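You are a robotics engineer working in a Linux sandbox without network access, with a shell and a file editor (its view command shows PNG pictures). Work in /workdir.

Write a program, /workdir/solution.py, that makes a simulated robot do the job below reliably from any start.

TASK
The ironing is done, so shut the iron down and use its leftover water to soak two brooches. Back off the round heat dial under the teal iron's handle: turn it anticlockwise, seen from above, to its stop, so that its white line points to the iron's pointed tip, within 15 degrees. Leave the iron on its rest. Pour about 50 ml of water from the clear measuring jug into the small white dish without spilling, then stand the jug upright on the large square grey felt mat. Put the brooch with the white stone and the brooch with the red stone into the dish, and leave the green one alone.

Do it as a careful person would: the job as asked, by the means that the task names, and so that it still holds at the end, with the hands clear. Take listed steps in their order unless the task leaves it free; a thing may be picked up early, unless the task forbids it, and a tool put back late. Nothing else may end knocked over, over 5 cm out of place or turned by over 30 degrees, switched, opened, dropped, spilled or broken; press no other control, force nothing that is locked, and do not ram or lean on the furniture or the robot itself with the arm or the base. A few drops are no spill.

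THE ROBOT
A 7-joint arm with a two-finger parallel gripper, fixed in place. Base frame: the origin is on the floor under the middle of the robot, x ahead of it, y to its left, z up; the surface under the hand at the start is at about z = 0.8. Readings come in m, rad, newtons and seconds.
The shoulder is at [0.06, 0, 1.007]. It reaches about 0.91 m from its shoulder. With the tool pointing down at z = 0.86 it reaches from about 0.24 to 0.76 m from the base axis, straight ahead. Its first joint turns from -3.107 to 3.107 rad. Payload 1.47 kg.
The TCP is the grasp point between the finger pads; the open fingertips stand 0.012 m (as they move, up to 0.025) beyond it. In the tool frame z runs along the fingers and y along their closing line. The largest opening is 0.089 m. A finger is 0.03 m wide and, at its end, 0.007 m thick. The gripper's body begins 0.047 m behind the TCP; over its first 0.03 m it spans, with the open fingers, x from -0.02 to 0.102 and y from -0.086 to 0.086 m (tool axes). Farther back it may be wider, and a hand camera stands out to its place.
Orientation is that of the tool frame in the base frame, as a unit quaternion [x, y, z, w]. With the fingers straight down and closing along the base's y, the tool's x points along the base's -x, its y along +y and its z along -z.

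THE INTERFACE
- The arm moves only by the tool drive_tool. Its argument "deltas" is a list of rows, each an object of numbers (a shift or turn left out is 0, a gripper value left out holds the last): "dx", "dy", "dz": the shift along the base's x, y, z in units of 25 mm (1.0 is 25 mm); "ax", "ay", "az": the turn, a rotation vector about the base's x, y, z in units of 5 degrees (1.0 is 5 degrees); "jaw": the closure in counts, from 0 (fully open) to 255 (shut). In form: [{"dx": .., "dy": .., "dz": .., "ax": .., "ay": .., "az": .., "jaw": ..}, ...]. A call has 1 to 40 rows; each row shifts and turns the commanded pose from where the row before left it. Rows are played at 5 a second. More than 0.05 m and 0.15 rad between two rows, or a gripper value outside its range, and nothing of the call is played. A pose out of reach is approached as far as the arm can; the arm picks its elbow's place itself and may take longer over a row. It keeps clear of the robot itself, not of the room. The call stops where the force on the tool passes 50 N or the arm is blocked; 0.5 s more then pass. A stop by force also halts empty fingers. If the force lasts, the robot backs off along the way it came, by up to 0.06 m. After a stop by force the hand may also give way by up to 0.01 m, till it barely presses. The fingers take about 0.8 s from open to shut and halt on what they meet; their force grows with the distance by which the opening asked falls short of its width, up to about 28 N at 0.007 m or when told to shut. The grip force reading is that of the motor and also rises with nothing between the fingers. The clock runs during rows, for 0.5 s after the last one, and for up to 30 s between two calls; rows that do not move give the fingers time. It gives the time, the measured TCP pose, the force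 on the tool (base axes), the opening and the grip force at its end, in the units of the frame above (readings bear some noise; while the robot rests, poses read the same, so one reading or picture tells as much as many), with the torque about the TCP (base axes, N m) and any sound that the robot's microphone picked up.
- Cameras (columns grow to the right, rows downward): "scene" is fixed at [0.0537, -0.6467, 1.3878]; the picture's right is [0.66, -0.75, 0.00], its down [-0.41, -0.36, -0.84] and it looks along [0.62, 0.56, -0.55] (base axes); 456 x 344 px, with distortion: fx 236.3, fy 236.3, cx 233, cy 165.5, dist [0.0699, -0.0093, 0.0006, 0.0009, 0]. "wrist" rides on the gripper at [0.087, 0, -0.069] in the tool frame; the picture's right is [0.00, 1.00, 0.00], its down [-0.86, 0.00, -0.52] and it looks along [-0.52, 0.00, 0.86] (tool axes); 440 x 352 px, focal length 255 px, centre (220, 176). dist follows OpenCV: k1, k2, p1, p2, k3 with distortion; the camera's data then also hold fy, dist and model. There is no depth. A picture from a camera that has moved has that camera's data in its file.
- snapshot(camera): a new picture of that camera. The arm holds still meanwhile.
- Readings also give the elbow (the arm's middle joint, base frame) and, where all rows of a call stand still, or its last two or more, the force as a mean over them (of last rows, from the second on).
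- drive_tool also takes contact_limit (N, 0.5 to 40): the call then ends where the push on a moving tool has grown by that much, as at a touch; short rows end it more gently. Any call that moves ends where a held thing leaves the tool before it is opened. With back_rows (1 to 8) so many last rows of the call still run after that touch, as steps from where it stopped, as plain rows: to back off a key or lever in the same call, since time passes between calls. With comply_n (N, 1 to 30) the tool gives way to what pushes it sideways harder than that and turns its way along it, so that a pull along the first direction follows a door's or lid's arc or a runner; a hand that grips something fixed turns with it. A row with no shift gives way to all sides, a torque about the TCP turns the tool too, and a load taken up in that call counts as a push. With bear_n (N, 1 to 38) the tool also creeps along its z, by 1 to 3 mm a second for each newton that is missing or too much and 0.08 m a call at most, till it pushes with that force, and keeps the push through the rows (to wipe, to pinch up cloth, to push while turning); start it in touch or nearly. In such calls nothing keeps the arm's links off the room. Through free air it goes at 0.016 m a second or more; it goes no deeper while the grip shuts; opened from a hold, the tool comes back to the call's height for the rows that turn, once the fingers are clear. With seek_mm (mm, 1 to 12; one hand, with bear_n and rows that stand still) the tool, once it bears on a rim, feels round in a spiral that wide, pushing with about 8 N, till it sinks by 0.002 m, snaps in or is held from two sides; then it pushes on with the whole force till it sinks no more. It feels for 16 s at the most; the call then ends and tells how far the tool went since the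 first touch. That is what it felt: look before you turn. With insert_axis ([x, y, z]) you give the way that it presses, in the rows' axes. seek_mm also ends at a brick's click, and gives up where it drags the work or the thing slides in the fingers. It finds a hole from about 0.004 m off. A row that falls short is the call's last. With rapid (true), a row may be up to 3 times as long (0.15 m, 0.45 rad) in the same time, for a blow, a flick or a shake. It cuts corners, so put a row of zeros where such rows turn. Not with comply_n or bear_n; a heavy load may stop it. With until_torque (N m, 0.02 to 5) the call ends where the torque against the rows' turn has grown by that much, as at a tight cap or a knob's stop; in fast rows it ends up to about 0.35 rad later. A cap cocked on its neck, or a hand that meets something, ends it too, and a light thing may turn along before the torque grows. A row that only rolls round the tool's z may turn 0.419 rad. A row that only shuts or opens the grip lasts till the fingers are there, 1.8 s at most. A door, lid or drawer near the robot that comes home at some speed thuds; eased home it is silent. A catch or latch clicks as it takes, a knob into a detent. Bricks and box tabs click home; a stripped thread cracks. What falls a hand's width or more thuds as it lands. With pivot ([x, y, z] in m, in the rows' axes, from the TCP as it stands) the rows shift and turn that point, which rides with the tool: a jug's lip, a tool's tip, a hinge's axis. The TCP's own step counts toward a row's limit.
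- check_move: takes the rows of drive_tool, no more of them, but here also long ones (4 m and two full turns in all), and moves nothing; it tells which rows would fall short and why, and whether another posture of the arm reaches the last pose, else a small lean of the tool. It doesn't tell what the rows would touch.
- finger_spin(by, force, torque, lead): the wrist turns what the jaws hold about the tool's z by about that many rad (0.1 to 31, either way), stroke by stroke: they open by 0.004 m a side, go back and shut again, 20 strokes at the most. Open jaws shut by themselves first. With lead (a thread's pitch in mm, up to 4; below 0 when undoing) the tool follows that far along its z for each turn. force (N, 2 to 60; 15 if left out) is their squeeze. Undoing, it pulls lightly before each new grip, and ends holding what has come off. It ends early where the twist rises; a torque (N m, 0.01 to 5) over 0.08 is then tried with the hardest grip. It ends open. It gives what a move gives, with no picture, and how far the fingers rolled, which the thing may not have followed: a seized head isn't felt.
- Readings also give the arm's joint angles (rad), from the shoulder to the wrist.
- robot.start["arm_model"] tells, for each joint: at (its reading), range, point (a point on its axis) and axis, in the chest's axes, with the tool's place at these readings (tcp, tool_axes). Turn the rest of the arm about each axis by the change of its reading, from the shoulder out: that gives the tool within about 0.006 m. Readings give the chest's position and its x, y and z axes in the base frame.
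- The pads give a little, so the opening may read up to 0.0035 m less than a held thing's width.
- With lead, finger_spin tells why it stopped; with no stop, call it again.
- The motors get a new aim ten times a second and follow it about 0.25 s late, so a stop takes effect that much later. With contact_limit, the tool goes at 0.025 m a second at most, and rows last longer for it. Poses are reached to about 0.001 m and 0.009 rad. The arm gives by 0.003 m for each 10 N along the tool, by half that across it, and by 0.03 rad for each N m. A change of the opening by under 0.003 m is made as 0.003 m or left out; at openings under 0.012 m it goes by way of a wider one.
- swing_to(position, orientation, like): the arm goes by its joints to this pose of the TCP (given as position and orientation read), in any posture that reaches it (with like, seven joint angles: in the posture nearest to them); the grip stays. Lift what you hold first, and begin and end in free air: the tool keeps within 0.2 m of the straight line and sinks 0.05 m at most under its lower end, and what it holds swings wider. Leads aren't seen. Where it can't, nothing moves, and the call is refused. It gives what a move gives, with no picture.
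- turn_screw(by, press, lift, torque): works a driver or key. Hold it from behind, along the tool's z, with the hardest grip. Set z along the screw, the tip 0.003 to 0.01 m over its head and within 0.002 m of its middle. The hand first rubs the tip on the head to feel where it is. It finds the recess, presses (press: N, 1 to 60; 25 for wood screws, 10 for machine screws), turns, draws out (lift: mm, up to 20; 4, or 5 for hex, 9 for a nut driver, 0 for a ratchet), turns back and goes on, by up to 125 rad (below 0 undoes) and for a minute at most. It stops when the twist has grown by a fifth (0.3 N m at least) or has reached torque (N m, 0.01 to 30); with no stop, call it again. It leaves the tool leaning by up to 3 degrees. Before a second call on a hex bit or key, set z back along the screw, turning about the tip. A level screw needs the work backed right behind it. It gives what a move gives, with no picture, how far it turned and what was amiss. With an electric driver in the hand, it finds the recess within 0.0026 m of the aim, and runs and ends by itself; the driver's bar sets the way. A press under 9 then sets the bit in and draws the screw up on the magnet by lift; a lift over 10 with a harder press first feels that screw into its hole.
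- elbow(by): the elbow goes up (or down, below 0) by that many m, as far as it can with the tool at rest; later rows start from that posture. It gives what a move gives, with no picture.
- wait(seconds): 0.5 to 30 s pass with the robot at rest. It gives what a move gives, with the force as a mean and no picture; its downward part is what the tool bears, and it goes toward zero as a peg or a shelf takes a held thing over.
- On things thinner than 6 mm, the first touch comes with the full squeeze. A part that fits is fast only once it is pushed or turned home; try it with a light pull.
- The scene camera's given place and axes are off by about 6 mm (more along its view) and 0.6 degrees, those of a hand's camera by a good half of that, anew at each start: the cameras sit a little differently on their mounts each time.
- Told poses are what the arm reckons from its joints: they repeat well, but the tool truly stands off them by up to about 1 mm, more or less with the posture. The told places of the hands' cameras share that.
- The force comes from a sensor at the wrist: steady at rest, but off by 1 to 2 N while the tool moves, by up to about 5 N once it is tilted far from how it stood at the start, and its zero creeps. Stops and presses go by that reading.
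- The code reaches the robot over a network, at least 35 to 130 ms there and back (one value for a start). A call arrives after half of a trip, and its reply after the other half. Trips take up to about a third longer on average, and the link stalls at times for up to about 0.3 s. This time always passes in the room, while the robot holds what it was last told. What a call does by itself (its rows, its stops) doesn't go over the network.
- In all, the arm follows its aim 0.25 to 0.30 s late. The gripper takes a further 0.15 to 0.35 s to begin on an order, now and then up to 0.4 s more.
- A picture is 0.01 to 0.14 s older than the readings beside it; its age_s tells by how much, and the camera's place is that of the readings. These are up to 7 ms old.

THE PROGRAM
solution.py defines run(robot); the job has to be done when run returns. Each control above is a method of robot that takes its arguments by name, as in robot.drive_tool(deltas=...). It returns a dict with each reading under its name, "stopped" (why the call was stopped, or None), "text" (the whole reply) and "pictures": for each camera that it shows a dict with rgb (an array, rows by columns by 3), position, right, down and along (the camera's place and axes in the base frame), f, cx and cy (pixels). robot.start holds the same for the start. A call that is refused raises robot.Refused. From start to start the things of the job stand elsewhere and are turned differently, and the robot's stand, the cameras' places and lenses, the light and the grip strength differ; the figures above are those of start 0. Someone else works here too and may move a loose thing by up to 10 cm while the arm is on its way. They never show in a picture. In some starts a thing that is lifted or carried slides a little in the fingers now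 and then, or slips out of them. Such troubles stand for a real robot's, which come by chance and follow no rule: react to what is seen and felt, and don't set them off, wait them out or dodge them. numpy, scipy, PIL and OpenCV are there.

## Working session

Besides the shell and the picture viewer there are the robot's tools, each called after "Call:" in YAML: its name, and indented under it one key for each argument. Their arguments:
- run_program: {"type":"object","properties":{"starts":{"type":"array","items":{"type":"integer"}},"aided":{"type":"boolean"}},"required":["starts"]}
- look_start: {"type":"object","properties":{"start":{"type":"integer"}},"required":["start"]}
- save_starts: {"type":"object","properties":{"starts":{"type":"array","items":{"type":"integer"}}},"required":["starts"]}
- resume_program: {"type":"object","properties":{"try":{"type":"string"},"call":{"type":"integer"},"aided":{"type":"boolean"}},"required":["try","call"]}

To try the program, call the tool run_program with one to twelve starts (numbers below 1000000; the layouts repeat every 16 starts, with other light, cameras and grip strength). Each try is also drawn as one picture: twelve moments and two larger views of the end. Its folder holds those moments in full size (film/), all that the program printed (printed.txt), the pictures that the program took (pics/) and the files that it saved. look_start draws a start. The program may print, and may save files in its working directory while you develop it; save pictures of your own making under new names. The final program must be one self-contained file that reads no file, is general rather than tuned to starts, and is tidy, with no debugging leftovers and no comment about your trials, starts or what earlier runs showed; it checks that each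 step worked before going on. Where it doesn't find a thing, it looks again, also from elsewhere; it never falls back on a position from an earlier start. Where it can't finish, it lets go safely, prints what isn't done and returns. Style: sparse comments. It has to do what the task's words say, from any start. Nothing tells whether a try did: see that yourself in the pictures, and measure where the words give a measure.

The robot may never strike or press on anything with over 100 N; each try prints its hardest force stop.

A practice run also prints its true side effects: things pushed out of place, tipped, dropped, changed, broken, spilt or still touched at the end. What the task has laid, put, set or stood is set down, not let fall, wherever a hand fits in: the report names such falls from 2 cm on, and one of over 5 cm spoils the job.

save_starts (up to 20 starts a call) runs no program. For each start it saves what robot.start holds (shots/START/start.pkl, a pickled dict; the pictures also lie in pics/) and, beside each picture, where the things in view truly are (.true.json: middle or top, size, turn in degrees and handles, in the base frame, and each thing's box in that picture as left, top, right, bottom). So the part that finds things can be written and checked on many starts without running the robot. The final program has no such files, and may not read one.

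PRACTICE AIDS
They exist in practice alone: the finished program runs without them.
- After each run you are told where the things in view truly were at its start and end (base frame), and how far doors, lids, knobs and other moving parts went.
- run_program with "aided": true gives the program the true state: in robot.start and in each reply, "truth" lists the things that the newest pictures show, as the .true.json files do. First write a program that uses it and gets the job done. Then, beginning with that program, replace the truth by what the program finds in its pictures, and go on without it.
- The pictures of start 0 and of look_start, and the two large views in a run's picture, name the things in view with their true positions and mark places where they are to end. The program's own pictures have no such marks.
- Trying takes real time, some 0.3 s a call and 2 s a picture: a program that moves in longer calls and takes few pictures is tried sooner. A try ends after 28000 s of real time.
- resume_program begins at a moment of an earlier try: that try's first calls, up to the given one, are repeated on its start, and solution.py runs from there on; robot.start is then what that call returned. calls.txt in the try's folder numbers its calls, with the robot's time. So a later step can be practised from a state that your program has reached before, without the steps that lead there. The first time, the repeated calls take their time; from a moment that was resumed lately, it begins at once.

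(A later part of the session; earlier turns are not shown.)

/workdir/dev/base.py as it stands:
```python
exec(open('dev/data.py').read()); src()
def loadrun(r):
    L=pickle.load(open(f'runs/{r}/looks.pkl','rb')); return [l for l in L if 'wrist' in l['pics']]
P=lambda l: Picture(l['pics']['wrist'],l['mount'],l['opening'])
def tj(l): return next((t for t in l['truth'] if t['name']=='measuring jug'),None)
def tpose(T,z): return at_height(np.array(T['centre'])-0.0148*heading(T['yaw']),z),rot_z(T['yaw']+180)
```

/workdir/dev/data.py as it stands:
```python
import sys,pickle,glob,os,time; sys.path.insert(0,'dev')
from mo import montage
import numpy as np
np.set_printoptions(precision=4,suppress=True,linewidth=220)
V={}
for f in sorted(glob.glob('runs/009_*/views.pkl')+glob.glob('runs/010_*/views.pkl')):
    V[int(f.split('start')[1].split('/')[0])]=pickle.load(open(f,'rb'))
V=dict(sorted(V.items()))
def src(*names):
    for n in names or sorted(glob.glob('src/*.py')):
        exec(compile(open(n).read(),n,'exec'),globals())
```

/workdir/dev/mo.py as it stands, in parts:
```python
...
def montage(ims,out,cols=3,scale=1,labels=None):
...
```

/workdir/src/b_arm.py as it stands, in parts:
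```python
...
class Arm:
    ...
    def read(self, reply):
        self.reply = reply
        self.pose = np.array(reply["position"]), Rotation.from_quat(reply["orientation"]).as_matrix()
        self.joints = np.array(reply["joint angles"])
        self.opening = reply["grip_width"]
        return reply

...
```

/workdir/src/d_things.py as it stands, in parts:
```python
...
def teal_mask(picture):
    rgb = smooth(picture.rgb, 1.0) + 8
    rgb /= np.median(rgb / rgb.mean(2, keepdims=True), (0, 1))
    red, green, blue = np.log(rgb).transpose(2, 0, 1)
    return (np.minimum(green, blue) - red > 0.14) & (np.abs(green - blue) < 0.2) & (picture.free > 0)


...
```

View /workdir/out/a.png

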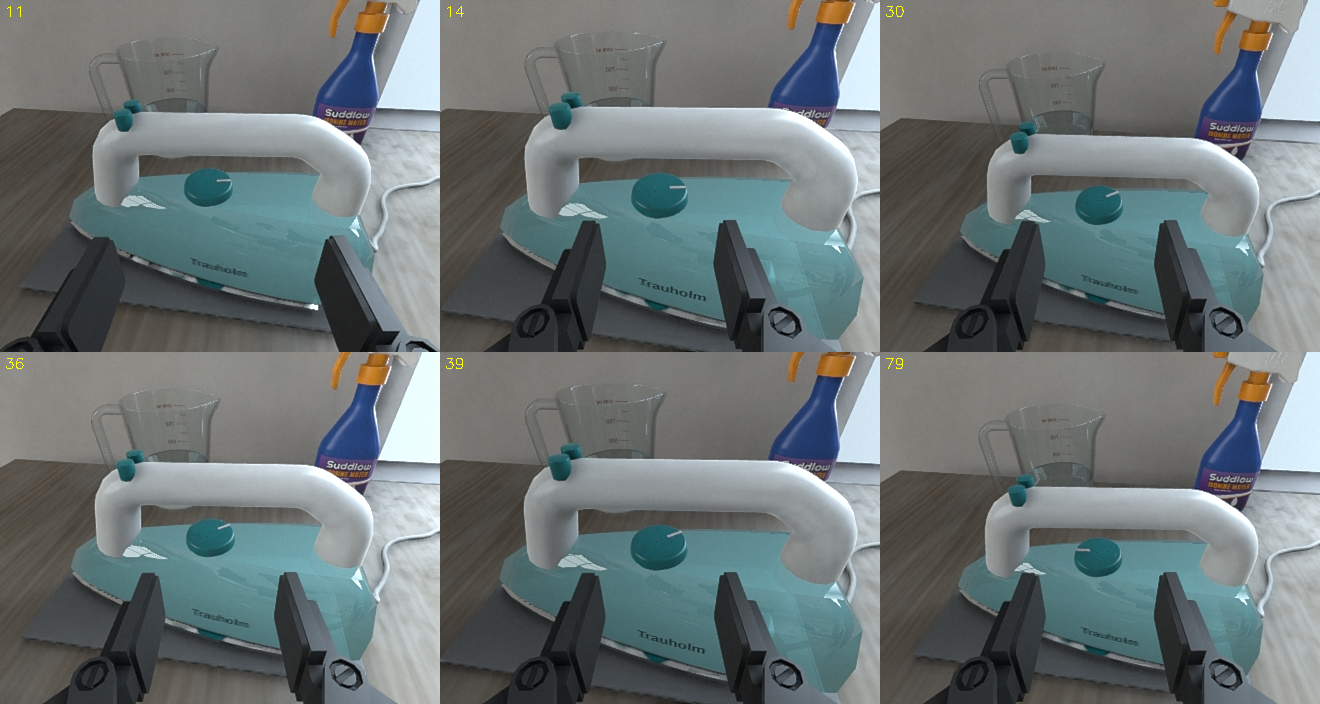

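```bash
cd /workdir; cat > dev/x3.py <<'EOF'
exec(open('dev/base.py').read())
L={l['n']:l for l in loadrun('020_start83')}
ims=[]
for n in (4,6,8):
    p=P(L[n]); ims.append(p.rgb.astype(np.uint8))
for n in (4,6,8):
    p=P(L[n]); im=p.rgb.astype(np.uint8).copy(); im[teal_mask(p)]=(255,0,255); ims.append(im)
montage(ims,'out/a.png',3,1,['4','6','8']*2)
EOF
python3 dev/x3.py
```

```text
(no output)
```

View /workdir/out/a.png

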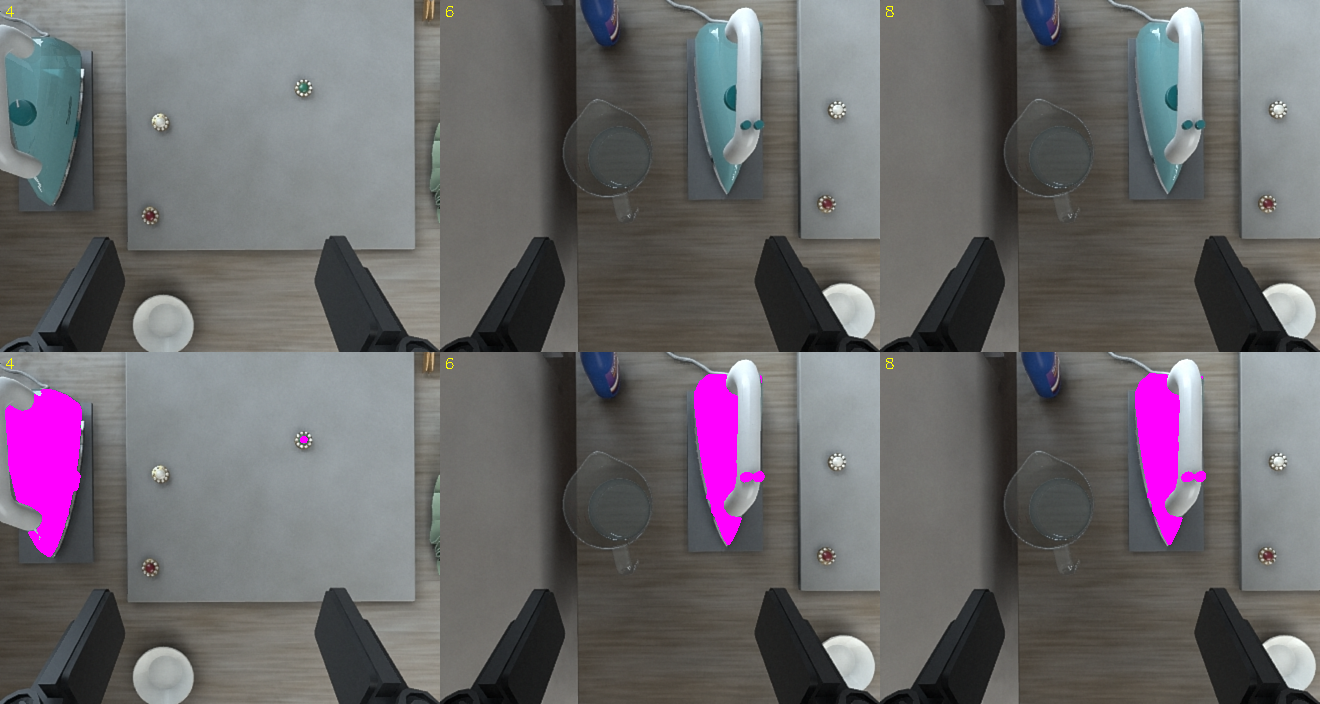

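```bash
cd /workdir; for s in 80 85 87; do echo == $s; sed -n '/> soak/,$p' runs/020_start$s/log.txt | grep -E "stopped|left|TRUTH|w=0.0[0-3].* 2[0-9]\.|reach_over =|soak|find_brooches|dish_shows|seek_b" | cut -c1-190 | head -46; done
```

```text
== 80
131   261 > soak white
133   265   < reach_over = (69.54, 6, [-0.0017 -0.0047 -0.    ]) [0.1s]
134   265   - find_brooches <pic 134> fn 0.812 = ((red, [0.5431 0.059  0.812 ], 3.6)) [0.2s]
134   265   > seek_brooch white
136   267    - find_brooches <pic 136> fn 0.812 = ((red, [0.5433 0.059  0.812 ], 3.604)) [0.2s]
138   270    - find_brooches <pic 138> fn 0.812 = ((red, [0.5438 0.0593 0.812 ], 3.611), (white, [0.7166 0.0393 0.812 ], 3.557)) [0.2s]
138   270   < seek_brooch = True [0.4s]
140   274   < reach_over = (3.423, 6, [-0.005  -0.0003 -0.    ]) [0.1s]
141   274   - find_brooches <pic 141> fn 0.812 = ((red, [0.5427 0.0581 0.812 ], 3.668), (white, [0.713  0.0395 0.812 ], 3.632)) [0.2s]
144   279     drive_tool 13 [0.7136 0.0396 0.8366] F [-0.4 -0.4  1.2] T [ 0.05 -0.01  0.  ] w=0.0459 0.2 stopped in row 8: the force on the tool changed by as much as was aske 
150   287   < reach_over = (3.46, 6, [-0.005  -0.0003 -0.    ]) [0.1s]
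151   287     TRUTH: brooch [0.779 0.019 0.817] yaw=-96.0 tilt=0
151   287   - find_brooches <pic 151> fn 0.812 = ((red, [0.5423 0.0583 0.812 ], 3.648), (white, [0.7807 0.0182 0.812 ], 3.604)) [0.2s]
153   290   < reach_over = (1.447, 6, [-0.005  -0.0001 -0.    ]) [0.1s]
154   290   - find_brooches <pic 154> fn 0.812 = ((white, [0.7794 0.0187 0.812 ], 3.601)) [0.2s]
157   296     drive_tool 13 [0.7799 0.019  0.8366] F [-0.5 -0.5  1.3] T [ 0.05 -0.02  0.  ] w=0.0459 0.4 stopped in row 9: the force on the tool changed by as much as was aske 
159   298     drive_tool 2 [0.7798 0.0191 0.8381] F [-0.37 -0.82  0.55] T [ 0.07 -0.06  0.02] w=0.0315 28.4  
160   300     drive_tool 7 [0.7794 0.0187 0.865 ] F [-0.1 -0.5  0. ] T [ 0.08 -0.01  0.  ] w=0.0315 27.6  
162   306      drive_tool 26 [ 0.5142 -0.0553  0.8901] F [-0.4 -0.5  0.5] T [ 0.07 -0.04  0.  ] w=0.0315 27.9  
163   312      drive_tool 25 [ 0.2708 -0.1266  0.8712] F [-0.4 -0.3  0.1] T [ 0.05 -0.05 -0.01] w=0.0 19.8 stopped in row 25: the held thing left the tool; the commanded pose is 
166   317  > dish_shows 1
167   317     TRUTH: brooch [ 0.265 -0.121  0.813] yaw=134.0 tilt=180
180   330  < dish_shows = False [0.6s]
180   330  > seek_brooch white
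200   345   - find_brooches <pic 200> fn 0.8 = () [0.1s]
202   349   - find_brooches <pic 202> fn 0.8 = ((red, [0.5435 0.059  0.812 ], 2.574)) [0.1s]
204   351   - find_brooches <pic 204> fn 0.8 = ((red, [0.5421 0.0642 0.8   ], 3.477), (green, [ 0.7729 -0.2219  0.812 ], 3.035)) [0.2s]
206   353   - find_brooches <pic 206> fn 0.8 = ((red, [0.5417 0.0584 0.812 ], 2.726)) [0.1s]
208   355   - find_brooches <pic 208> fn 0.8 = ((red, [0.5433 0.058  0.812 ], 2.925)) [0.1s]
210   357   - find_brooches <pic 210> fn 0.8 = ((red, [0.5417 0.0582 0.812 ], 2.892)) [0.1s]
212   360   - find_brooches <pic 212> fn 0.8 = ((red, [0.5398 0.0588 0.812 ], 2.507)) [0.1s]
214   362   - find_brooches <pic 214> fn 0.8 = ((green, [ 0.7776 -0.2279  0.8   ], 3.592)) [0.2s]
216   364   - find_brooches <pic 216> fn 0.8 = ((red, [0.5423 0.0582 0.8   ], 3.564)) [0.2s]
216   364  < seek_brooch = False [1.6s]
216   364 < soak = None [4.6s]
216   364 > soak red
218   367   < reach_over = (7.076, 6, [-0.005  -0.0006 -0.    ]) [0.1s]
219   367   - find_brooches <pic 219> fn 0.812 = ((red, [0.5434 0.0596 0.812 ], 3.613)) [0.2s]
222   373     drive_tool 13 [0.5432 0.0594 0.8365] F [-0.4 -0.4  0.9] T [ 0.04 -0.04  0.  ] w=0.0459 0.3 stopped in row 7: the force on the tool changed by as much as was aske 
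224   375     drive_tool 2 [0.5433 0.0594 0.8381] F [-0.24 -0.66  0.54] T [ 0.03 -0.05  0.  ] w=0.0315 27.8  
225   377     drive_tool 7 [0.5437 0.0596 0.8646] F [-0.4 -0.3 -0.2] T [ 0.04 -0.06  0.  ] w=0.0315 27.6  
227   385      drive_tool 35 [ 0.2703 -0.1277  0.8684] F [-0.3 -0.3  0. ] T [ 0.03 -0.05 -0.01] w=0.0315 27.8  
228   385      TRUTH: brooch [ 0.268 -0.126  0.847] yaw=-69.0 tilt=8
229   386     drive_tool 2 [ 0.2582 -0.134   0.8631] F [-0.3 -0.2 -0.3] T [ 0.04 -0.03 -0.01] w=0.0315 28.3  
230   389     drive_tool 13 [ 0.258  -0.1341  0.8452] F [-0.4 -0.3  0.4] T [ 0.06 -0.06 -0.01] w=0.0315 28.6 stopped in row 11: the force on the tool changed by as much as was ask 
231   390     drive_tool 2 [ 0.258  -0.1339  0.8472] F [-0.4 -0.4 -0.2] T [ 0.07 -0.06 -0.01] w=0.0315 28.2  
== 85
111   232 > soak white
114   239   < reach_over = (3.178, 24, [-0.003  -0.0002 -0.    ]) [0.2s]
115   239   - find_brooches <pic 115> fn 0.812 = ((white, [0.7067 0.0386 0.812 ], 3.629)) [0.2s]
118   244     drive_tool 13 [0.7079 0.0387 0.8398] F [-1.6 -1.4  0.2] T [ 0.16 -0.26  0.09] w=0.046 0.4 stopped in row 7: the force on the tool changed by as much as was aske 
120   247     drive_tool 2 [0.7081 0.0382 0.8412] F [-1.75 -1.39 -0.32] T [ 0.18 -0.26  0.09] w=0.0316 20.8  
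121   249     drive_tool 7 [0.7079 0.0392 0.8687] F [-1.7 -1.4 -0.7] T [ 0.19 -0.26  0.08] w=0.0316 20.9  
123   255      drive_tool 22 [0.4876 0.1479 0.8706] F [-1.2 -1.9  0.3] T [ 0.25 -0.16  0.  ] w=0.0316 21.1  
124   258      drive_tool 22 [0.3112 0.2343 0.8723] F [-0.2 -1.1  0.7] T [ 0.11 -0.04 -0.02] w=0.0 17.2 stopped in row 12: the held thing left the tool; the commanded pose is 
127   263  > dish_shows 1
128   263     TRUTH: brooch [0.333 0.237 0.805] yaw=153.0 tilt=180
134   271  < dish_shows = False [0.8s]
134   271  > seek_brooch white
136   275   - find_brooches <pic 136> fn 0.8 = () [0.1s]
138   278   - find_brooches <pic 138> fn 0.8 = () [0.1s]
140   279   - find_brooches <pic 140> fn 0.8 = () [0.1s]
142   283   - find_brooches <pic 142> fn 0.8 = ((red, [0.5372 0.0574 0.812 ], 1.497)) [0.1s]
144   285   - find_brooches <pic 144> fn 0.8 = ((red, [0.5382 0.0548 0.812 ], 2.107), (green, [ 0.7661 -0.2238  0.812 ], 1.609)) [0.2s]
146   288   - find_brooches <pic 146> fn 0.8 = ((red, [0.5355 0.059  0.812 ], 1.623)) [0.2s]
148   289   - find_brooches <pic 148> fn 0.8 = ((red, [0.5365 0.0584 0.812 ], 1.807)) [0.1s]
150   291   - find_brooches <pic 150> fn 0.8 = ((red, [0.5364 0.058  0.812 ], 1.907)) [0.1s]
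152   294   - find_brooches <pic 152> fn 0.8 = ((red, [0.5363 0.0563 0.812 ], 2.026)) [0.2s]
154   297   - find_brooches <pic 154> fn 0.8 = ((green, [ 0.7707 -0.2294  0.8   ], 3.571)) [0.2s]
156   300   - find_brooches <pic 156> fn 0.8 = ((red, [0.5367 0.0572 0.8   ], 3.499)) [0.2s]
156   300  < seek_brooch = False [1.9s]
156   300 < soak = None [3.2s]
156   300 > soak red
158   304   < reach_over = (-23.04, 24, [-0.0028  0.0012  0.    ]) [0.1s]
159   304   - find_brooches <pic 159> fn 0.812 = ((red, [0.5358 0.0589 0.812 ], 3.593)) [0.2s]
162   309     drive_tool 13 [0.5378 0.058  0.8397] F [-1.6 -0.6 -0.3] T [ 0.04 -0.24  0.07] w=0.0464 0.1 stopped in row 7: the force on the tool changed by as much as was aske 
164   312     drive_tool 2 [0.5379 0.058  0.8414] F [-1.34 -0.56 -0.43] T [ 0.06 -0.19  0.07] w=0.0308 20.7  
165   314     drive_tool 7 [0.5376 0.058  0.8687] F [-1.8 -0.6 -1. ] T [ 0.06 -0.3   0.08] w=0.0308 21.3  
167   321      drive_tool 28 [0.4028 0.1586 0.8942] F [-1.5 -1.9 -0.1] T [ 0.26 -0.2   0.02] w=0.0308 20.8  
168   328      drive_tool 27 [0.2669 0.257  0.8722] F [-0.1 -0.9  0.5] T [ 0.09 -0.02 -0.02] w=0.0308 21.3  
169   328      TRUTH: brooch [0.267 0.255 0.848] yaw=44.0 tilt=0
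170   329     drive_tool 2 [0.2709 0.2437 0.8667] F [-0.1 -0.6  0.5] T [ 0.06 -0.03 -0.01] w=0.0308 20.1  
171   332     drive_tool 13 [0.2716 0.244  0.842 ] F [ 0.2 -0.9  0.7] T [0.08 0.01 0.  ] w=0.0308 20.8  
173   336  > dish_shows 2
174   336     TRUTH: brooch [0.272 0.241 0.813] yaw=43.0 tilt=0
180   345  < dish_shows = False [0.7s]
180   345  > seek_brooch red
182   348   - find_brooches <pic 182> fn 0.8 = ((red, [0.2714 0.2377 0.8   ], 3.501)) [0.1s]
184   351   - find_brooches <pic 184> fn 0.8 = ((red, [0.2731 0.24   0.8   ], 3.477)) [0.1s]
186   353   - find_brooches <pic 186> fn 0.8 = ((red, [0.2721 0.2439 0.8   ], 3.549)) [0.1s]
188   357   - find_brooches <pic 188> fn 0.8 = () [0.1s]
190   359   - find_brooches <pic 190> fn 0.8 = ((green, [ 0.7658 -0.2238  0.812 ], 1.507)) [0.2s]
192   362   - find_brooches <pic 192> fn 0.8 = () [0.1s]
== 87
 94   188 > soak white
 97   194   < reach_over = (6.587, 12, [-0.004  -0.0005 -0.    ]) [0.1s]
 98   194   - find_brooches <pic 98> fn 0.812 = ((white, [0.687  0.0734 0.812 ], 3.637)) [0.2s]
101   200     drive_tool 13 [0.6928 0.0743 0.8376] F [ 0.3 -0.5  0.5] T [0.1  0.03 0.02] w=0.046 0.1 stopped in row 10: the force on the tool changed by as much as was ask 
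107   208   < reach_over = (6.677, 12, [-0.004  -0.0005 -0.    ]) [0.1s]
108   208     TRUTH: brooch [0.626 0.092 0.817] yaw=-79.0 tilt=0
108   208   - find_brooches <pic 108> fn 0.812 = ((white, [0.6251 0.0918 0.812 ], 3.575)) [0.2s]
110   210   < reach_over = (9.224, 12, [-0.0039 -0.0006 -0.    ]) [0.1s]
111   210   - find_brooches <pic 111> fn 0.812 = ((white, [0.6263 0.0918 0.812 ], 3.61), (red, [0.5151 0.0942 0.812 ], 3.474)) [0.2s]
114   216     drive_tool 13 [0.6322 0.0929 0.8375] F [-0.3 -0.4  0.4] T [0.03 0.01 0.  ] w=0.0465 0.2 stopped in row 10: the force on the tool changed by as much as was ask 
116   219     drive_tool 2 [0.6327 0.0929 0.839 ] F [ 0.27 -0.55  0.02] T [0.06 0.04 0.02] w=0.032 28.1  
117   221     drive_tool 8 [0.6315 0.0929 0.8672] F [ 0.3 -0.2 -1.1] T [0.04 0.02 0.01] w=0.032 27.7  
119   226      drive_tool 23 [0.4284 0.1061 0.8687] F [ 0.3 -0.3 -1.1] T [0.08 0.04 0.01] w=0.032 28.4  
120   231      drive_tool 22 [0.2575 0.1146 0.871 ] F [ 0.2 -0.1 -1.2] T [ 0.04  0.05 -0.01] w=0.032 28.2  
121   231      TRUTH: brooch [0.258 0.108 0.849] yaw=31.0 tilt=8
122   232     drive_tool 2 [0.2634 0.1026 0.8649] F [ 0.  -0.2 -1.4] T [ 0.05  0.05 -0.02] w=0.032 27.4  
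123   235     drive_tool 13 [0.2636 0.1029 0.8409] F [ 0.   0.2 -1. ] T [-0.01  0.04  0.  ] w=0.032 27.9  
125   239  > dish_shows 1
126   239     TRUTH: brooch [0.264 0.096 0.813] yaw=31.0 tilt=0
126   239  < dish_shows = True [0.2s]
126   239 < soak = None [1.4s]
126   239 > soak red
128   244   < reach_over = (11.32, 12, [-0.0039 -0.0008 -0.    ]) [0.1s]
129   244   - find_brooches <pic 129> fn 0.812 = ((red, [0.5167 0.0936 0.812 ], 3.593)) [0.2s]
132   250     drive_tool 13 [0.5221 0.095  0.8375] F [ 0.  -0.2  0. ] T [ 0.05 -0.03  0.01] w=0.0465 0.2 stopped in row 9: the force on the tool changed by as much as was aske 
134   253     drive_tool 2 [0.522  0.0951 0.8392] F [-0.05 -0.63 -0.26] T [ 0.09 -0.02  0.02] w=0.0312 28.0  
135   255     drive_tool 8 [0.5224 0.0954 0.867 ] F [ 0.3 -0.7 -0.6] T [0.11 0.02 0.02] w=0.0312 27.2  
137   261      drive_tool 32 [0.4082 0.1057 0.8691] F [ 0.4  0.  -1. ] T [0.04 0.05 0.01] w=0.0 17.5 stopped in row 29: the held thing left the tool; the commanded pose is 
142   270   < reach_over = (16.07, 12, [-0.0038 -0.0011 -0.    ]) [0.1s]
143   270     TRUTH: brooch [0.396 0.105 0.805] yaw=-175.0 tilt=180
143   270   - find_brooches <pic 143> fn 0.8 = ((white, [0.2477 0.0941 0.8   ], 3.41)) [0.2s]
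143   270   > seek_brooch red
145   272    - find_brooches <pic 145> fn 0.8 = ((white, [0.2528 0.0942 0.8   ], 3.457)) [0.2s]
147   274    - find_brooches <pic 147> fn 0.8 = () [0.2s]
149   276    - find_brooches <pic 149> fn 0.8 = ((white, [0.2583 0.0999 0.8   ], 3.521)) [0.2s]
151   280    - find_brooches <pic 151> fn 0.8 = ((white, [0.2578 0.095  0.8   ], 3.416)) [0.1s]
153   281    - find_brooches <pic 153> fn 0.8 = ((green, [ 0.7455 -0.1873  0.812 ], 2.279)) [0.2s]
155   285    - find_brooches <pic 155> fn 0.8 = () [0.2s]
157   286    - find_brooches <pic 157> fn 0.8 = () [0.1s]
159   288    - find_brooches <pic 159> fn 0.8 = () [0.2s]
161   291    - find_brooches <pic 161> fn 0.8 = () [0.2s]
163   293    - find_brooches <pic 163> fn 0.8 = ((green, [ 0.7502 -0.1924  0.8   ], 3.549)) [0.2s]
165   296    - find_brooches <pic 165> fn 0.8 = () [0.2s]
165   296   < seek_brooch = False [2.1s]
```

```bash
cd /workdir; wc -l src/*.py; cat mk.sh; cat src/a_base.py
```

```text
  183 src/a_base.py
  167 src/b_arm.py
  165 src/c_picture.py
  322 src/d_things.py
  756 src/e_job.py
 1593 total
#!/bin/sh
cd /workdir; cat src/a_base.py src/b_arm.py src/c_picture.py src/d_things.py src/e_job.py "$@" > solution.py; python3 -m py_compile solution.py
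"""Turn the iron's dial off, pour 50 ml into the dish, park the jug and soak two brooches."""
import itertools

import cv2
import numpy as np
from scipy import ndimage
from scipy.spatial.transform import Rotation

UP = np.array([0.0, 0.0, 1.0])
TABLE = 0.8
MAT_TOP = TABLE + 0.012
MAT_HALF = 0.265
SHOULDER = np.array([0.06, 0.0, 1.007])
CAMERA_AT = np.array([0.087, 0.0, -0.069])
CAMERA_AXES = np.array([[0.0, -0.856, -0.517], [1.0, 0.0, 0.0], [0.0, -0.517, 0.856]])
CAMERA_PITCH = 31.1
FULL_OPENING = 0.0888


class Unfinished(Exception):
    """A step of the job could not be done."""


class Slipped(Unfinished):
    """The held thing left the fingers."""


class Awkward(Unfinished):
    """The held thing cannot be brought where it should go as it is held."""


# ---------------------------------------------------------------- geometry

def turn(vector):
    return Rotation.from_rotvec(vector).as_matrix()


def turn_between(a, b):
    return Rotation.from_matrix(b @ np.swapaxes(a, -1, -2)).as_rotvec()


def rot_x(degrees):
    return turn([np.radians(degrees), 0, 0])


def rot_y(degrees):
    return turn([0, np.radians(degrees), 0])


def rot_z(degrees):
    return turn([0, 0, np.radians(degrees)])


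def heading(degrees):
    a = np.radians(degrees)
    return np.stack([np.cos(a), np.sin(a), 0 * a], -1)


def bearing(vector):
    return np.degrees(np.arctan2(vector[1], vector[0]))


def wrap(degrees):
    return (degrees + 180) % 360 - 180


def norm(v):
    return np.linalg.norm(v, axis=-1)


def at_height(point, z):
    return np.array([point[0], point[1], z])


def tool_axes(yaw, lean=0.0):
    """Fingers lean from straight down towards the heading yaw; the camera is on that side."""
    return rot_z(yaw) @ rot_y(-lean) @ np.diag([1.0, -1.0, -1.0])


def camera_pose(target, distance, yaw, pitch):
    """Tool pose at which the wrist camera looks at target, pitch degrees off the vertical."""
    axes = tool_axes(yaw, pitch + CAMERA_PITCH)
    return np.asarray(target) - axes @ (CAMERA_AT + distance * CAMERA_AXES[:, 2]), axes


def fingertip(opening):
    """How far the fingertips stand beyond the TCP."""
    return np.sqrt(0.055 ** 2 - (0.0355 - (FULL_OPENING - opening) / 2) ** 2) - 0.030


def line(start, end, step, angle=5.0, ease=True):
    """Poses from start (left out) to end."""
    shift, spin = end[0] - start[0], turn_between(start[1], end[1])
    count = max(1.0, norm(shift) / step, np.degrees(norm(spin)) / angle)
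    count = int(np.ceil(count * (1.5 if ease else 1.0) - 1e-6))
    t = np.arange(1, count + 1) / count
    if ease:
        t = t * t * (3 - 2 * t)
    return [(start[0] + u * shift, turn(u * spin) @ start[1]) for u in t]


def shifted(pose, shift):
    return pose[0] + shift, pose[1]


def backed(pose, distance):
    return shifted(pose, -distance * pose[1][:, 2])


def compose(a, b):
    return a[0] + a[1] @ b[0], a[1] @ b[1]


def inverse(pose):
    return -pose[1].T @ pose[0], pose[1].T


class Kinematics:
    """The arm's model; all methods work on stacks of postures."""

    def __init__(self, start):
        model, chest = start["arm_model"], np.array(start["chest position"])
        self.zero = np.array(model["at"])
        self.limits = np.array(model["range"]) + [0.15, -0.15]
        self.points = np.array(model["point"]) + chest
        self.axes = np.array(model["axis"]) / norm(np.array(model["axis"]))[:, None]
        self.tcp = np.array(model["tcp"]) + chest
        self.tool = Rotation.from_matrix(np.array(model["tool_axes"]).T).as_matrix()
        self.skew = np.cross(np.eye(3), self.axes[:, None])

    def forward(self, q):
        d = (q - self.zero)[..., None, None]
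        turns = np.eye(3) + np.sin(d) * self.skew + (1 - np.cos(d)) * (self.skew @ self.skew)
        frame, shift = np.tile(np.eye(3), (len(q), 1, 1)), np.zeros((len(q), 3))
        points, axes = np.empty((2, len(q), 7, 3))
        for i in range(7):
            points[:, i], axes[:, i] = frame @ self.points[i] + shift, frame @ self.axes[i]
            frame = frame @ turns[:, i]
            shift = points[:, i] - frame @ self.points[i]
        return frame @ self.tcp + shift, frame @ self.tool, points, axes

    def converge(self, q, position, axes, rounds, elbow_up=False):
        """Least-motion inverse kinematics, as the arm does it. Returns postures and misses."""
        for i in range(rounds + 1):
            tcp, tool, points, joint_axes = self.forward(q)
            miss = np.hstack([position - tcp, 0.3 * turn_between(tool, axes)])
            if i == rounds:
                return q, norm(miss)
            jac = np.concatenate([np.cross(joint_axes, tcp[:, None] - points), 0.3 * joint_axes], 2)
            solver = jac @ np.linalg.inv(np.swapaxes(jac, 1, 2) @ jac + 2e-5 * np.eye(6))
            wish = np.zeros_like(q)
            if elbow_up and i < rounds - 4:
                wish[:, 2] = -0.5 * q[:, 2]
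            step = wish + np.einsum("nij,nj->ni", solver, miss - np.einsum("nij,ni->nj", jac, wish))
            step *= np.minimum(1, 0.4 / (np.abs(step).max(1, keepdims=True) + 1e-9))
            q = np.clip(q + step, *self.limits.T)

    def postures(self, poses):
        """The best elbow-up posture for each pose, or NaN where there is none."""
        seeds = np.array([[0, 0.3, 0, 1.6, j5, 1.3, j7] for j5 in (0, -1.2, 1.2) for j7 in (0, -2, 2)])
        position = np.repeat([p for p, _ in poses], len(seeds), 0)
        axes = np.repeat([a for _, a in poses], len(seeds), 0)
        q = np.tile(seeds, (len(poses), 1))
        q[:, 0] = np.arctan2(position[:, 1], position[:, 0] - SHOULDER[0])
        q, miss = self.converge(q, position, axes, 30, elbow_up=True)
        cost = np.abs(q) @ [0, 0, 2, 0, 0.3, 0, 0.1] + 2.0 * (q[:, 5] < 0)
        cost[(miss > 5e-4) | (q[:, 3] < 0.65) | (np.abs(q[:, 2]) > 0.5)] = np.inf
        cost, q = cost.reshape(len(poses), -1), q.reshape(len(poses), -1, 7)
        best = q[np.arange(len(poses)), cost.argmin(1)]
        best[np.isinf(cost.min(1))] = np.nan
        return best

    def track(self, q, position, axes):
        """Postures along a stack of paths, as the arm would follow them, and which paths it can follow."""
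        trail, good = [], ~np.isnan(q[:, 0])
        q = np.nan_to_num(q, nan=0.5)
        for i in range(position.shape[1]):
            before, (q, miss) = q, self.converge(q, position[:, i], axes[:, i], 3)
            good &= (miss < 1e-3) & (np.abs(q - before).max(1) < 0.45) & (q[:, 3] > 0.6) & (q[:, 5] > 0.2)
            trail.append(q)
            if not good.any():
                break
        return np.stack(trail, 1), good
```

```bash
cd /workdir; cat src/b_arm.py src/c_picture.py
```

```text
# ---------------------------------------------------------------- the room and the arm

def box(centre, half, yaw=0.0):
    axes = rot_z(yaw)

    def distance(points):
        over = np.abs((points - centre) @ axes) - half
        return norm(np.maximum(over, 0)) + np.minimum(over.max(-1), 0)
    return distance


def post(centre, radius, top):
    def distance(points):
        over = np.stack([norm(points[..., :2] - centre[:2]) - radius, points[..., 2] - top], -1)
        return norm(np.maximum(over, 0)) + np.minimum(over.max(-1), 0)
    return distance


def side_wall(y):
    return lambda points: y - points[..., 1]


def hand_balls(opening):
    """Balls (x, y, z, radius) that cover the hand, in the tool frame."""
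    y, tip = opening / 2, fingertip(opening)
    pairs = [(0.008, y + 0.002, tip - 0.007, 0.007), (-0.008, y + 0.002, tip - 0.007, 0.007),
             (0, y + 0.006, tip - 0.03, 0.016), (0, 0.03 + 0.7 * y, -0.055, 0.022), (0, 0.025, -0.095, 0.036)]
    single = [(0, 0, -0.14, 0.05), (0, 0, -0.19, 0.048), (0, 0, -0.25, 0.052), (-0.04, 0, -0.11, 0.025),
              (0.092, 0, -0.078, 0.024), (0.06, 0, -0.115, 0.016)]
    return np.array(pairs + [(x, -y, z, r) for x, y, z, r in pairs] + single)


class Arm:
    """Moves the robot, keeps track of the commanded pose and knows what is in the way."""

    def __init__(self, robot):
        self.robot, self.model = robot, Kinematics(robot.start)
        self.read(robot.start)
        self.aim = self.pose
        self.mount = np.zeros(6)
        self.room = {"table": lambda points: points[..., 2] - TABLE,
                     "column": post(SHOULDER, 0.085, SHOULDER[2] + 0.06)}

    def read(self, reply):
        self.reply = reply
        self.pose = np.array(reply["position"]), Rotation.from_quat(reply["orientation"]).as_matrix()
        self.joints = np.array(reply["joint angles"])
        self.opening = reply["grip_width"]
        return reply

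    def clearance(self, q, opening=None, load=None, ignore=()):
        """For each posture, the least gap between the room and the arm with its load (tool frame points)."""
        tcp, tool, joints, _ = self.model.forward(q)
        balls = hand_balls(self.opening if opening is None else opening)
        if load is not None:
            balls = np.vstack([balls, np.c_[load, np.zeros(len(load))]])
        share = np.linspace(0.25, 1, 5)[:, None]
        points = np.hstack([tcp[:, None] + balls[:, :3] @ np.swapaxes(tool, 1, 2),
                            joints[:, 3:4] * (1 - share) + joints[:, 5:6] * share])
        radii = np.r_[balls[:, 3], [0.06] * len(share)]
        return np.min([(distance(points) - radii).min(1)
                       for name, distance in self.room.items() if not name.startswith(ignore)], 0)

    def rehearse(self, paths, start=None, **body):
        """The least gap along each of some equally long paths (-1: out of reach), and the postures on them."""
        q = self.model.postures([path[0] for path in paths]) if start is None else np.tile(start, (len(paths), 1))
        trail, good = self.model.track(q, *(np.array([[pose[i] for pose in path] for path in paths]) for i in (0, 1)))
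        return np.array([self.clearance(t, **body).min() if ok else -1 for t, ok in zip(trail, good)]), trail

    def accepts(self, poses):
        """Whether the robot itself expects to reach all of the poses."""
        keep = np.unique(np.linspace(len(poses) - 1, 0, 40).round().astype(int))
        return "would fall short" not in self.robot.check_move(deltas=self.rows([poses[i] for i in keep]))["text"]

    def rows(self, poses, jaw=None):
        rows = []
        for a, b in zip([self.aim] + poses, poses):
            step = np.r_[(b[0] - a[0]) / 0.025, np.degrees(turn_between(a[1], b[1])) / 5]
            rows.append(dict(zip(("dx", "dy", "dz", "ax", "ay", "az"), step.tolist())))
            if jaw is not None:
                rows[-1]["jaw"] = jaw
        return rows

    def follow(self, poses, jaw=None, **options):
        """Drive through the poses. Returns why the arm stopped early, or None."""
        size = int(np.ceil(len(poses) / np.ceil(len(poses) / 40)))
        for i in range(0, len(poses), size):
            part = poses[i:i + size]
            reply = self.read(self.robot.drive_tool(deltas=self.rows(part, jaw), **options))
            if reply["stopped"]:
                self.aim = self.pose
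                return reply["stopped"]
            self.aim = part[-1]
            if norm(self.pose[0] - self.aim[0]) > 0.015:
                raise Unfinished("the arm could not follow its path")
        return None

    def move(self, pose, step=0.02, angle=5.0, jaw=None):
        stopped = self.follow(line(self.aim, pose, step, angle), jaw)
        if stopped:
            raise Unfinished(f"the arm was stopped: {stopped}")

    def feel(self, pose, step=0.001, limit=4.0):
        """Creep towards the pose. Returns whether something was touched on the way."""
        return self.follow(line(self.aim, pose, step, 2.0, ease=False), contact_limit=limit) is not None

    def grip(self, opening):
        jaw = int(round(255 * (1 - np.clip(opening / FULL_OPENING, 0, 1))))
        self.follow([self.aim] * 2, jaw)
        return self.opening

    def rest(self, seconds=1.0):
        """Stand still. Returns the weight on the tool."""
        return -self.read(self.robot.wait(seconds=seconds))["mean force"][2]

    def routes(self, goal):
        """Lists of postures to swing through, on clear ways to the goal posture."""
        ends = np.array([self.joints, goal])
        needed = min(0.025, self.clearance(ends).min() - 0.004)
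        tcp, tool = self.model.forward(ends)[:2]
        raised = ends
        for share in (0.3, 0.6, 1.0):
            inwards = (at_height([0.42, 0.05], 0) - tcp) * [0.2, 0.2, 0]
            raised = self.model.converge(raised, tcp + share * (inwards + 0.15 * UP), tool, 6)[0]
        first, last = (np.array([0.2, -0.3, 0, 1.9, 0, 1.4, q[6]]) for q in ends)
        for vias in ([], [raised[0]], [raised[1]], list(raised), [first], [last], [first, last],
                     [raised[0], first], [last, raised[1]], [raised[0], first, last, raised[1]]):
            stops = [ends[0]] + vias + [goal]
            path = np.vstack([np.linspace(a, b, 25) for a, b in zip(stops, stops[1:])])
            if self.clearance(path).min() >= needed:
                yield stops[1:]

    def swing(self, q):
        tcp, tool = (part[0] for part in self.model.forward(q[None])[:2])
        try:
            self.read(self.robot.swing_to(position=tcp.tolist(), like=q.tolist(),
                                          orientation=Rotation.from_matrix(tool).as_quat().tolist()))
        except self.robot.Refused:
            return False
        self.aim = self.pose if self.reply["stopped"] else (tcp, tool)
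        if self.reply["stopped"]:
            raise Unfinished(f"the arm was stopped: {self.reply['stopped']}")
        return True

    def travel(self, pose, posture=None):
        """Swing the empty hand to the pose. Returns False where there is no clear way."""
        goal = self.model.postures([pose])[0] if posture is None else posture
        if np.isnan(goal[0]) or self.clearance(goal[None])[0] < 0.005:
            return False
        for _ in range(3):
            route = next((r for r in self.routes(goal) if self.swing(r[0])), None)
            if route is None:
                return False
            if all(self.swing(q) for q in route[1:]):
                return True
        return False

    def look(self):
        return Picture(self.robot.snapshot(camera="wrist")["pictures"]["wrist"], self.mount, self.opening)

    def imagine(self, pose, opening):
        """A stand-in for the picture from a tool pose, to tell what would be in view."""
        data = dict(self.robot.start["pictures"]["wrist"], position=pose[0] + pose[1] @ CAMERA_AT)
        data.update(zip(("right", "down", "along"), (pose[1] @ CAMERA_AXES).T))
        return Picture(data, self.mount, opening)


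# ---------------------------------------------------------------- pictures

CHANNELS = {"grey": (1 / 3, 1 / 3, 1 / 3), "teal": (-1, 0.5, 0.5), "gold": (0.5, 0.5, -1)}


def sample(image, uv):
    """Bilinear samples of an image at pixel places of any shape; zero outside it."""
    flat = np.clip(uv, -9, 9999).astype(np.float32).reshape(-1, 2)
    padded = np.pad(flat, ((0, 1024 - len(flat) % 1024), (0, 0))).reshape(-1, 1024, 2)
    values = cv2.remap(image, padded, None, cv2.INTER_LINEAR)
    return values.reshape(-1, *image.shape[2:])[:len(flat)].reshape(uv.shape[:-1] + image.shape[2:])


def smooth(image, sigma):
    return cv2.GaussianBlur(image, (0, 0), sigma)


def disc(radius, inner=0.0):
    """Averaging kernel over a disc or ring, radii in pixels."""
    span = np.arange(-int(radius) - 1, int(radius) + 2)
    r = np.hypot(span, span[:, None])
    kernel = np.clip(radius + 0.5 - r, 0, 1) * (np.clip(r + 0.5 - inner, 0, 1) if inner else 1)
    return (kernel / kernel.sum()).astype(np.float32)


def strokes(points):
    """The short segments between consecutive points of a line."""
    return np.stack([points[..., :-1, :], points[..., 1:, :]], -2)


def circles(centres, radii, count=72):
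    return strokes(centres[..., None, :] + np.asarray(radii)[..., None, None]
                   * heading(np.linspace(0, 360, count + 1)))


def climb(score, x, spread, rounds=14, count=120):
    """Cross-entropy search for the parameters with the best score; score takes a stack of them."""
    random, x, cover = np.random.default_rng(1), np.array(x, float), np.diag(np.square(spread))
    for _ in range(rounds):
        trials = x + random.normal(size=(count, len(x))) @ np.linalg.cholesky(cover).T
        trials[0] = x
        elite = trials[np.argsort(-score(trials))[:count // 8]]
        cover = 0.3 * cover + 0.7 * (elite - x).T @ (elite - x) / len(elite)
        x = elite.mean(0)
    return x, float(score(x[None])[0])


class Picture:
    """A wrist picture. mount corrects the camera's told place: a shift and a turn in its own axes."""

    def __init__(self, data, mount, opening=FULL_OPENING):
        self.data, self.layers = data, {}
        self.rgb = np.asarray(data["rgb"], np.float32)
        self.f, self.centre = data["f"], np.array([data["cx"], data["cy"]]) - 0.5
        told = np.stack([data["right"], data["down"], data["along"]], 1)
        self.position = np.asarray(data["position"]) + told @ mount[:3]
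        self.axes = told @ turn(mount[3:])
        self.tool = told @ CAMERA_AXES.T
        self.tcp = np.asarray(data["position"]) - self.tool @ CAMERA_AT
        self.free = np.zeros(self.rgb.shape[:2], np.float32)
        self.free[3:-3, 3:-3] = 1
        tip = fingertip(opening)
        for side in (-1, 1):
            self.hide(self.tcp + np.array([(x, side * (opening / 2 + y), tip + z) for x in (-0.017, 0.018) for y, z in
                                           ((-0.002, 0.002), (0.01, 0.002), (-0.003, -0.07), (0.036, -0.06))]) @ self.tool.T)

    def hide(self, points):
        cv2.fillConvexPoly(self.free, cv2.convexHull(self.project(points).astype(np.int32)), 0)

    def project(self, points):
        local = (points - self.position) @ self.axes
        return self.centre + self.f * local[..., :2] / np.maximum(local[..., 2:], 0.005)

    def ground(self, uv, z):
        rays = np.concatenate([(uv - self.centre) / self.f, np.ones_like(uv[..., :1])], -1) @ self.axes.T
        return self.position + rays * (z - self.position[2]) / np.minimum(rays[..., 2:], -0.05)

    def seen(self, points):
        return sample(self.free, self.project(points)) > 0.5

    def colours(self, points):
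        return sample(self.rgb, self.project(points))

    def plan(self, centre, half, pixel):
        """The level plane round centre as seen from above: its points, colours and what is in view."""
        span = np.arange(-half, half + pixel / 2, pixel)
        points = centre + np.stack(np.broadcast_arrays(span[:, None], span, 0.0), -1)
        uv = self.project(points)
        return points, sample(self.rgb, uv), sample(self.free, uv) > 0.5

    def layer(self, channel, kind, blur):
        """First or second derivatives of a channel, in units of their usual size."""
        if (channel, kind, blur) not in self.layers:
            image = self.rgb @ np.float32(CHANNELS[channel])
            light = self.rgb.mean(2) + 10
            if channel == "grey":
                light = smooth(light, 6)
            else:
                image, light = image / light, 1
            down, right = np.gradient(smooth(image, blur))
            parts = [right, down] if kind == "step" else [*np.gradient(right)[::-1], np.gradient(down)[0]]
            parts = np.dstack([part / light for part in parts])
            self.layers[channel, kind, blur] = parts / (np.median(norm(parts)) + 1e-6) * self.free[..., None]
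        return self.layers[channel, kind, blur]

    def redness(self, blur):
        """How much redder each pixel is than its surroundings."""
        red = self.rgb @ np.float32([1, -0.6, -0.4]) / (smooth(self.rgb.mean(2), 2) + 15)
        red = smooth(red, blur) - smooth(red, 2.5 * blur + 1)
        return np.arcsinh(red / (4 * np.median(np.abs(red)) + 1e-9)) * self.free

    def contrast(self, segments, blur, kind="step", channel="grey"):
        """How much the channel rises to each segment's left (step), or peaks on it (ridge)."""
        uv = self.project(segments)
        along = uv[..., 1, :] - uv[..., 0, :]
        along /= norm(along)[..., None] + 1e-9
        x, y = along[..., 1], -along[..., 0]
        d = sample(self.layer(channel, kind, blur), (uv[..., 0, :] + uv[..., 1, :]) / 2)
        if kind == "step":
            return np.arcsinh((d[..., 0] * x + d[..., 1] * y) / 3)
        return np.arcsinh(-(d[..., 0] * x * x + 2 * d[..., 1] * x * y + d[..., 2] * y * y) / 3)

    def search(self, outline, z, stride, region, count=4, **how):
        """The places at height z, within the region, where an outline fits best."""
        rows, columns = self.free.shape
        places = self.ground(np.mgrid[:columns:stride, :rows:stride].T.astype(float), z)
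        inside = region(places)
        scores = np.full(inside.shape, -9.0)
        parts = np.array_split(places[inside], 1 + inside.sum() // 3000)
        scores[inside] = np.concatenate([self.contrast(p[:, None, None] + outline, **how).mean(1) for p in parts])
        peaks = inside & (scores == ndimage.maximum_filter(scores, 7))
        return places[peaks][np.argsort(-scores[peaks])[:count]]

    def settle(self, outline, place, **how):
        """Slide an outline to where it fits best near the place. Returns that place and the fit."""
        def score(xy):
            return self.contrast(np.c_[xy, 0 * xy[:, 0] + place[2]][:, None, None] + outline, **how).mean(1)
        xy, fit = climb(score, place[:2], [1.5 * norm(place - self.position) / self.f] * 2, 8, 48)
        return at_height(xy, place[2]), fit


def calibrate(pictures):
    """The camera's mount, from where the outlines of the open fingers lie in its pictures."""
    inner, outer, x, tip = 0.0455, 0.0534, 0.015, 0.012
    sides = [((x, outer, tip - 0.011), (x, outer, tip)), ((x, outer, tip), (x, inner + 0.002, tip)),
             ((x - 0.003, inner, tip - 0.0004), (0.003 - x, inner, tip - 0.0004)),
             ((-x, inner, tip - 0.003), (-x, inner, tip - 0.034))]
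    edge = np.vstack([strokes(np.linspace(a, b, 17)) for a, b in sides])
    outline = np.vstack([edge[:, ::-1], edge * [1, -1, 1]])
    nominal = dict(pictures[0].data, position=CAMERA_AT, **dict(zip(("right", "down", "along"), CAMERA_AXES.T)))
    views = [Picture(dict(nominal, rgb=p.rgb), np.zeros(6)) for p in pictures]
    for view in views:
        view.free[:] = 1
    spread = np.array([0.003] * 3 + [0.004] * 3)

    def score(mounts, blur):
        local = (outline - CAMERA_AT) @ CAMERA_AXES - mounts[:, None, None, :3]
        moved = local @ turn(mounts[:, 3:])[:, None] @ CAMERA_AXES.T + CAMERA_AT
        fit = np.mean([view.contrast(moved, blur).mean(-1) for view in views], 0)
        return fit - 0.004 * np.square(mounts / spread).sum(1)

    mount = climb(lambda m: score(m, 3.0), np.zeros(6), spread, 10, 240)[0]
    return climb(lambda m: score(m, 1.0), mount, spread / 3, 20)
```

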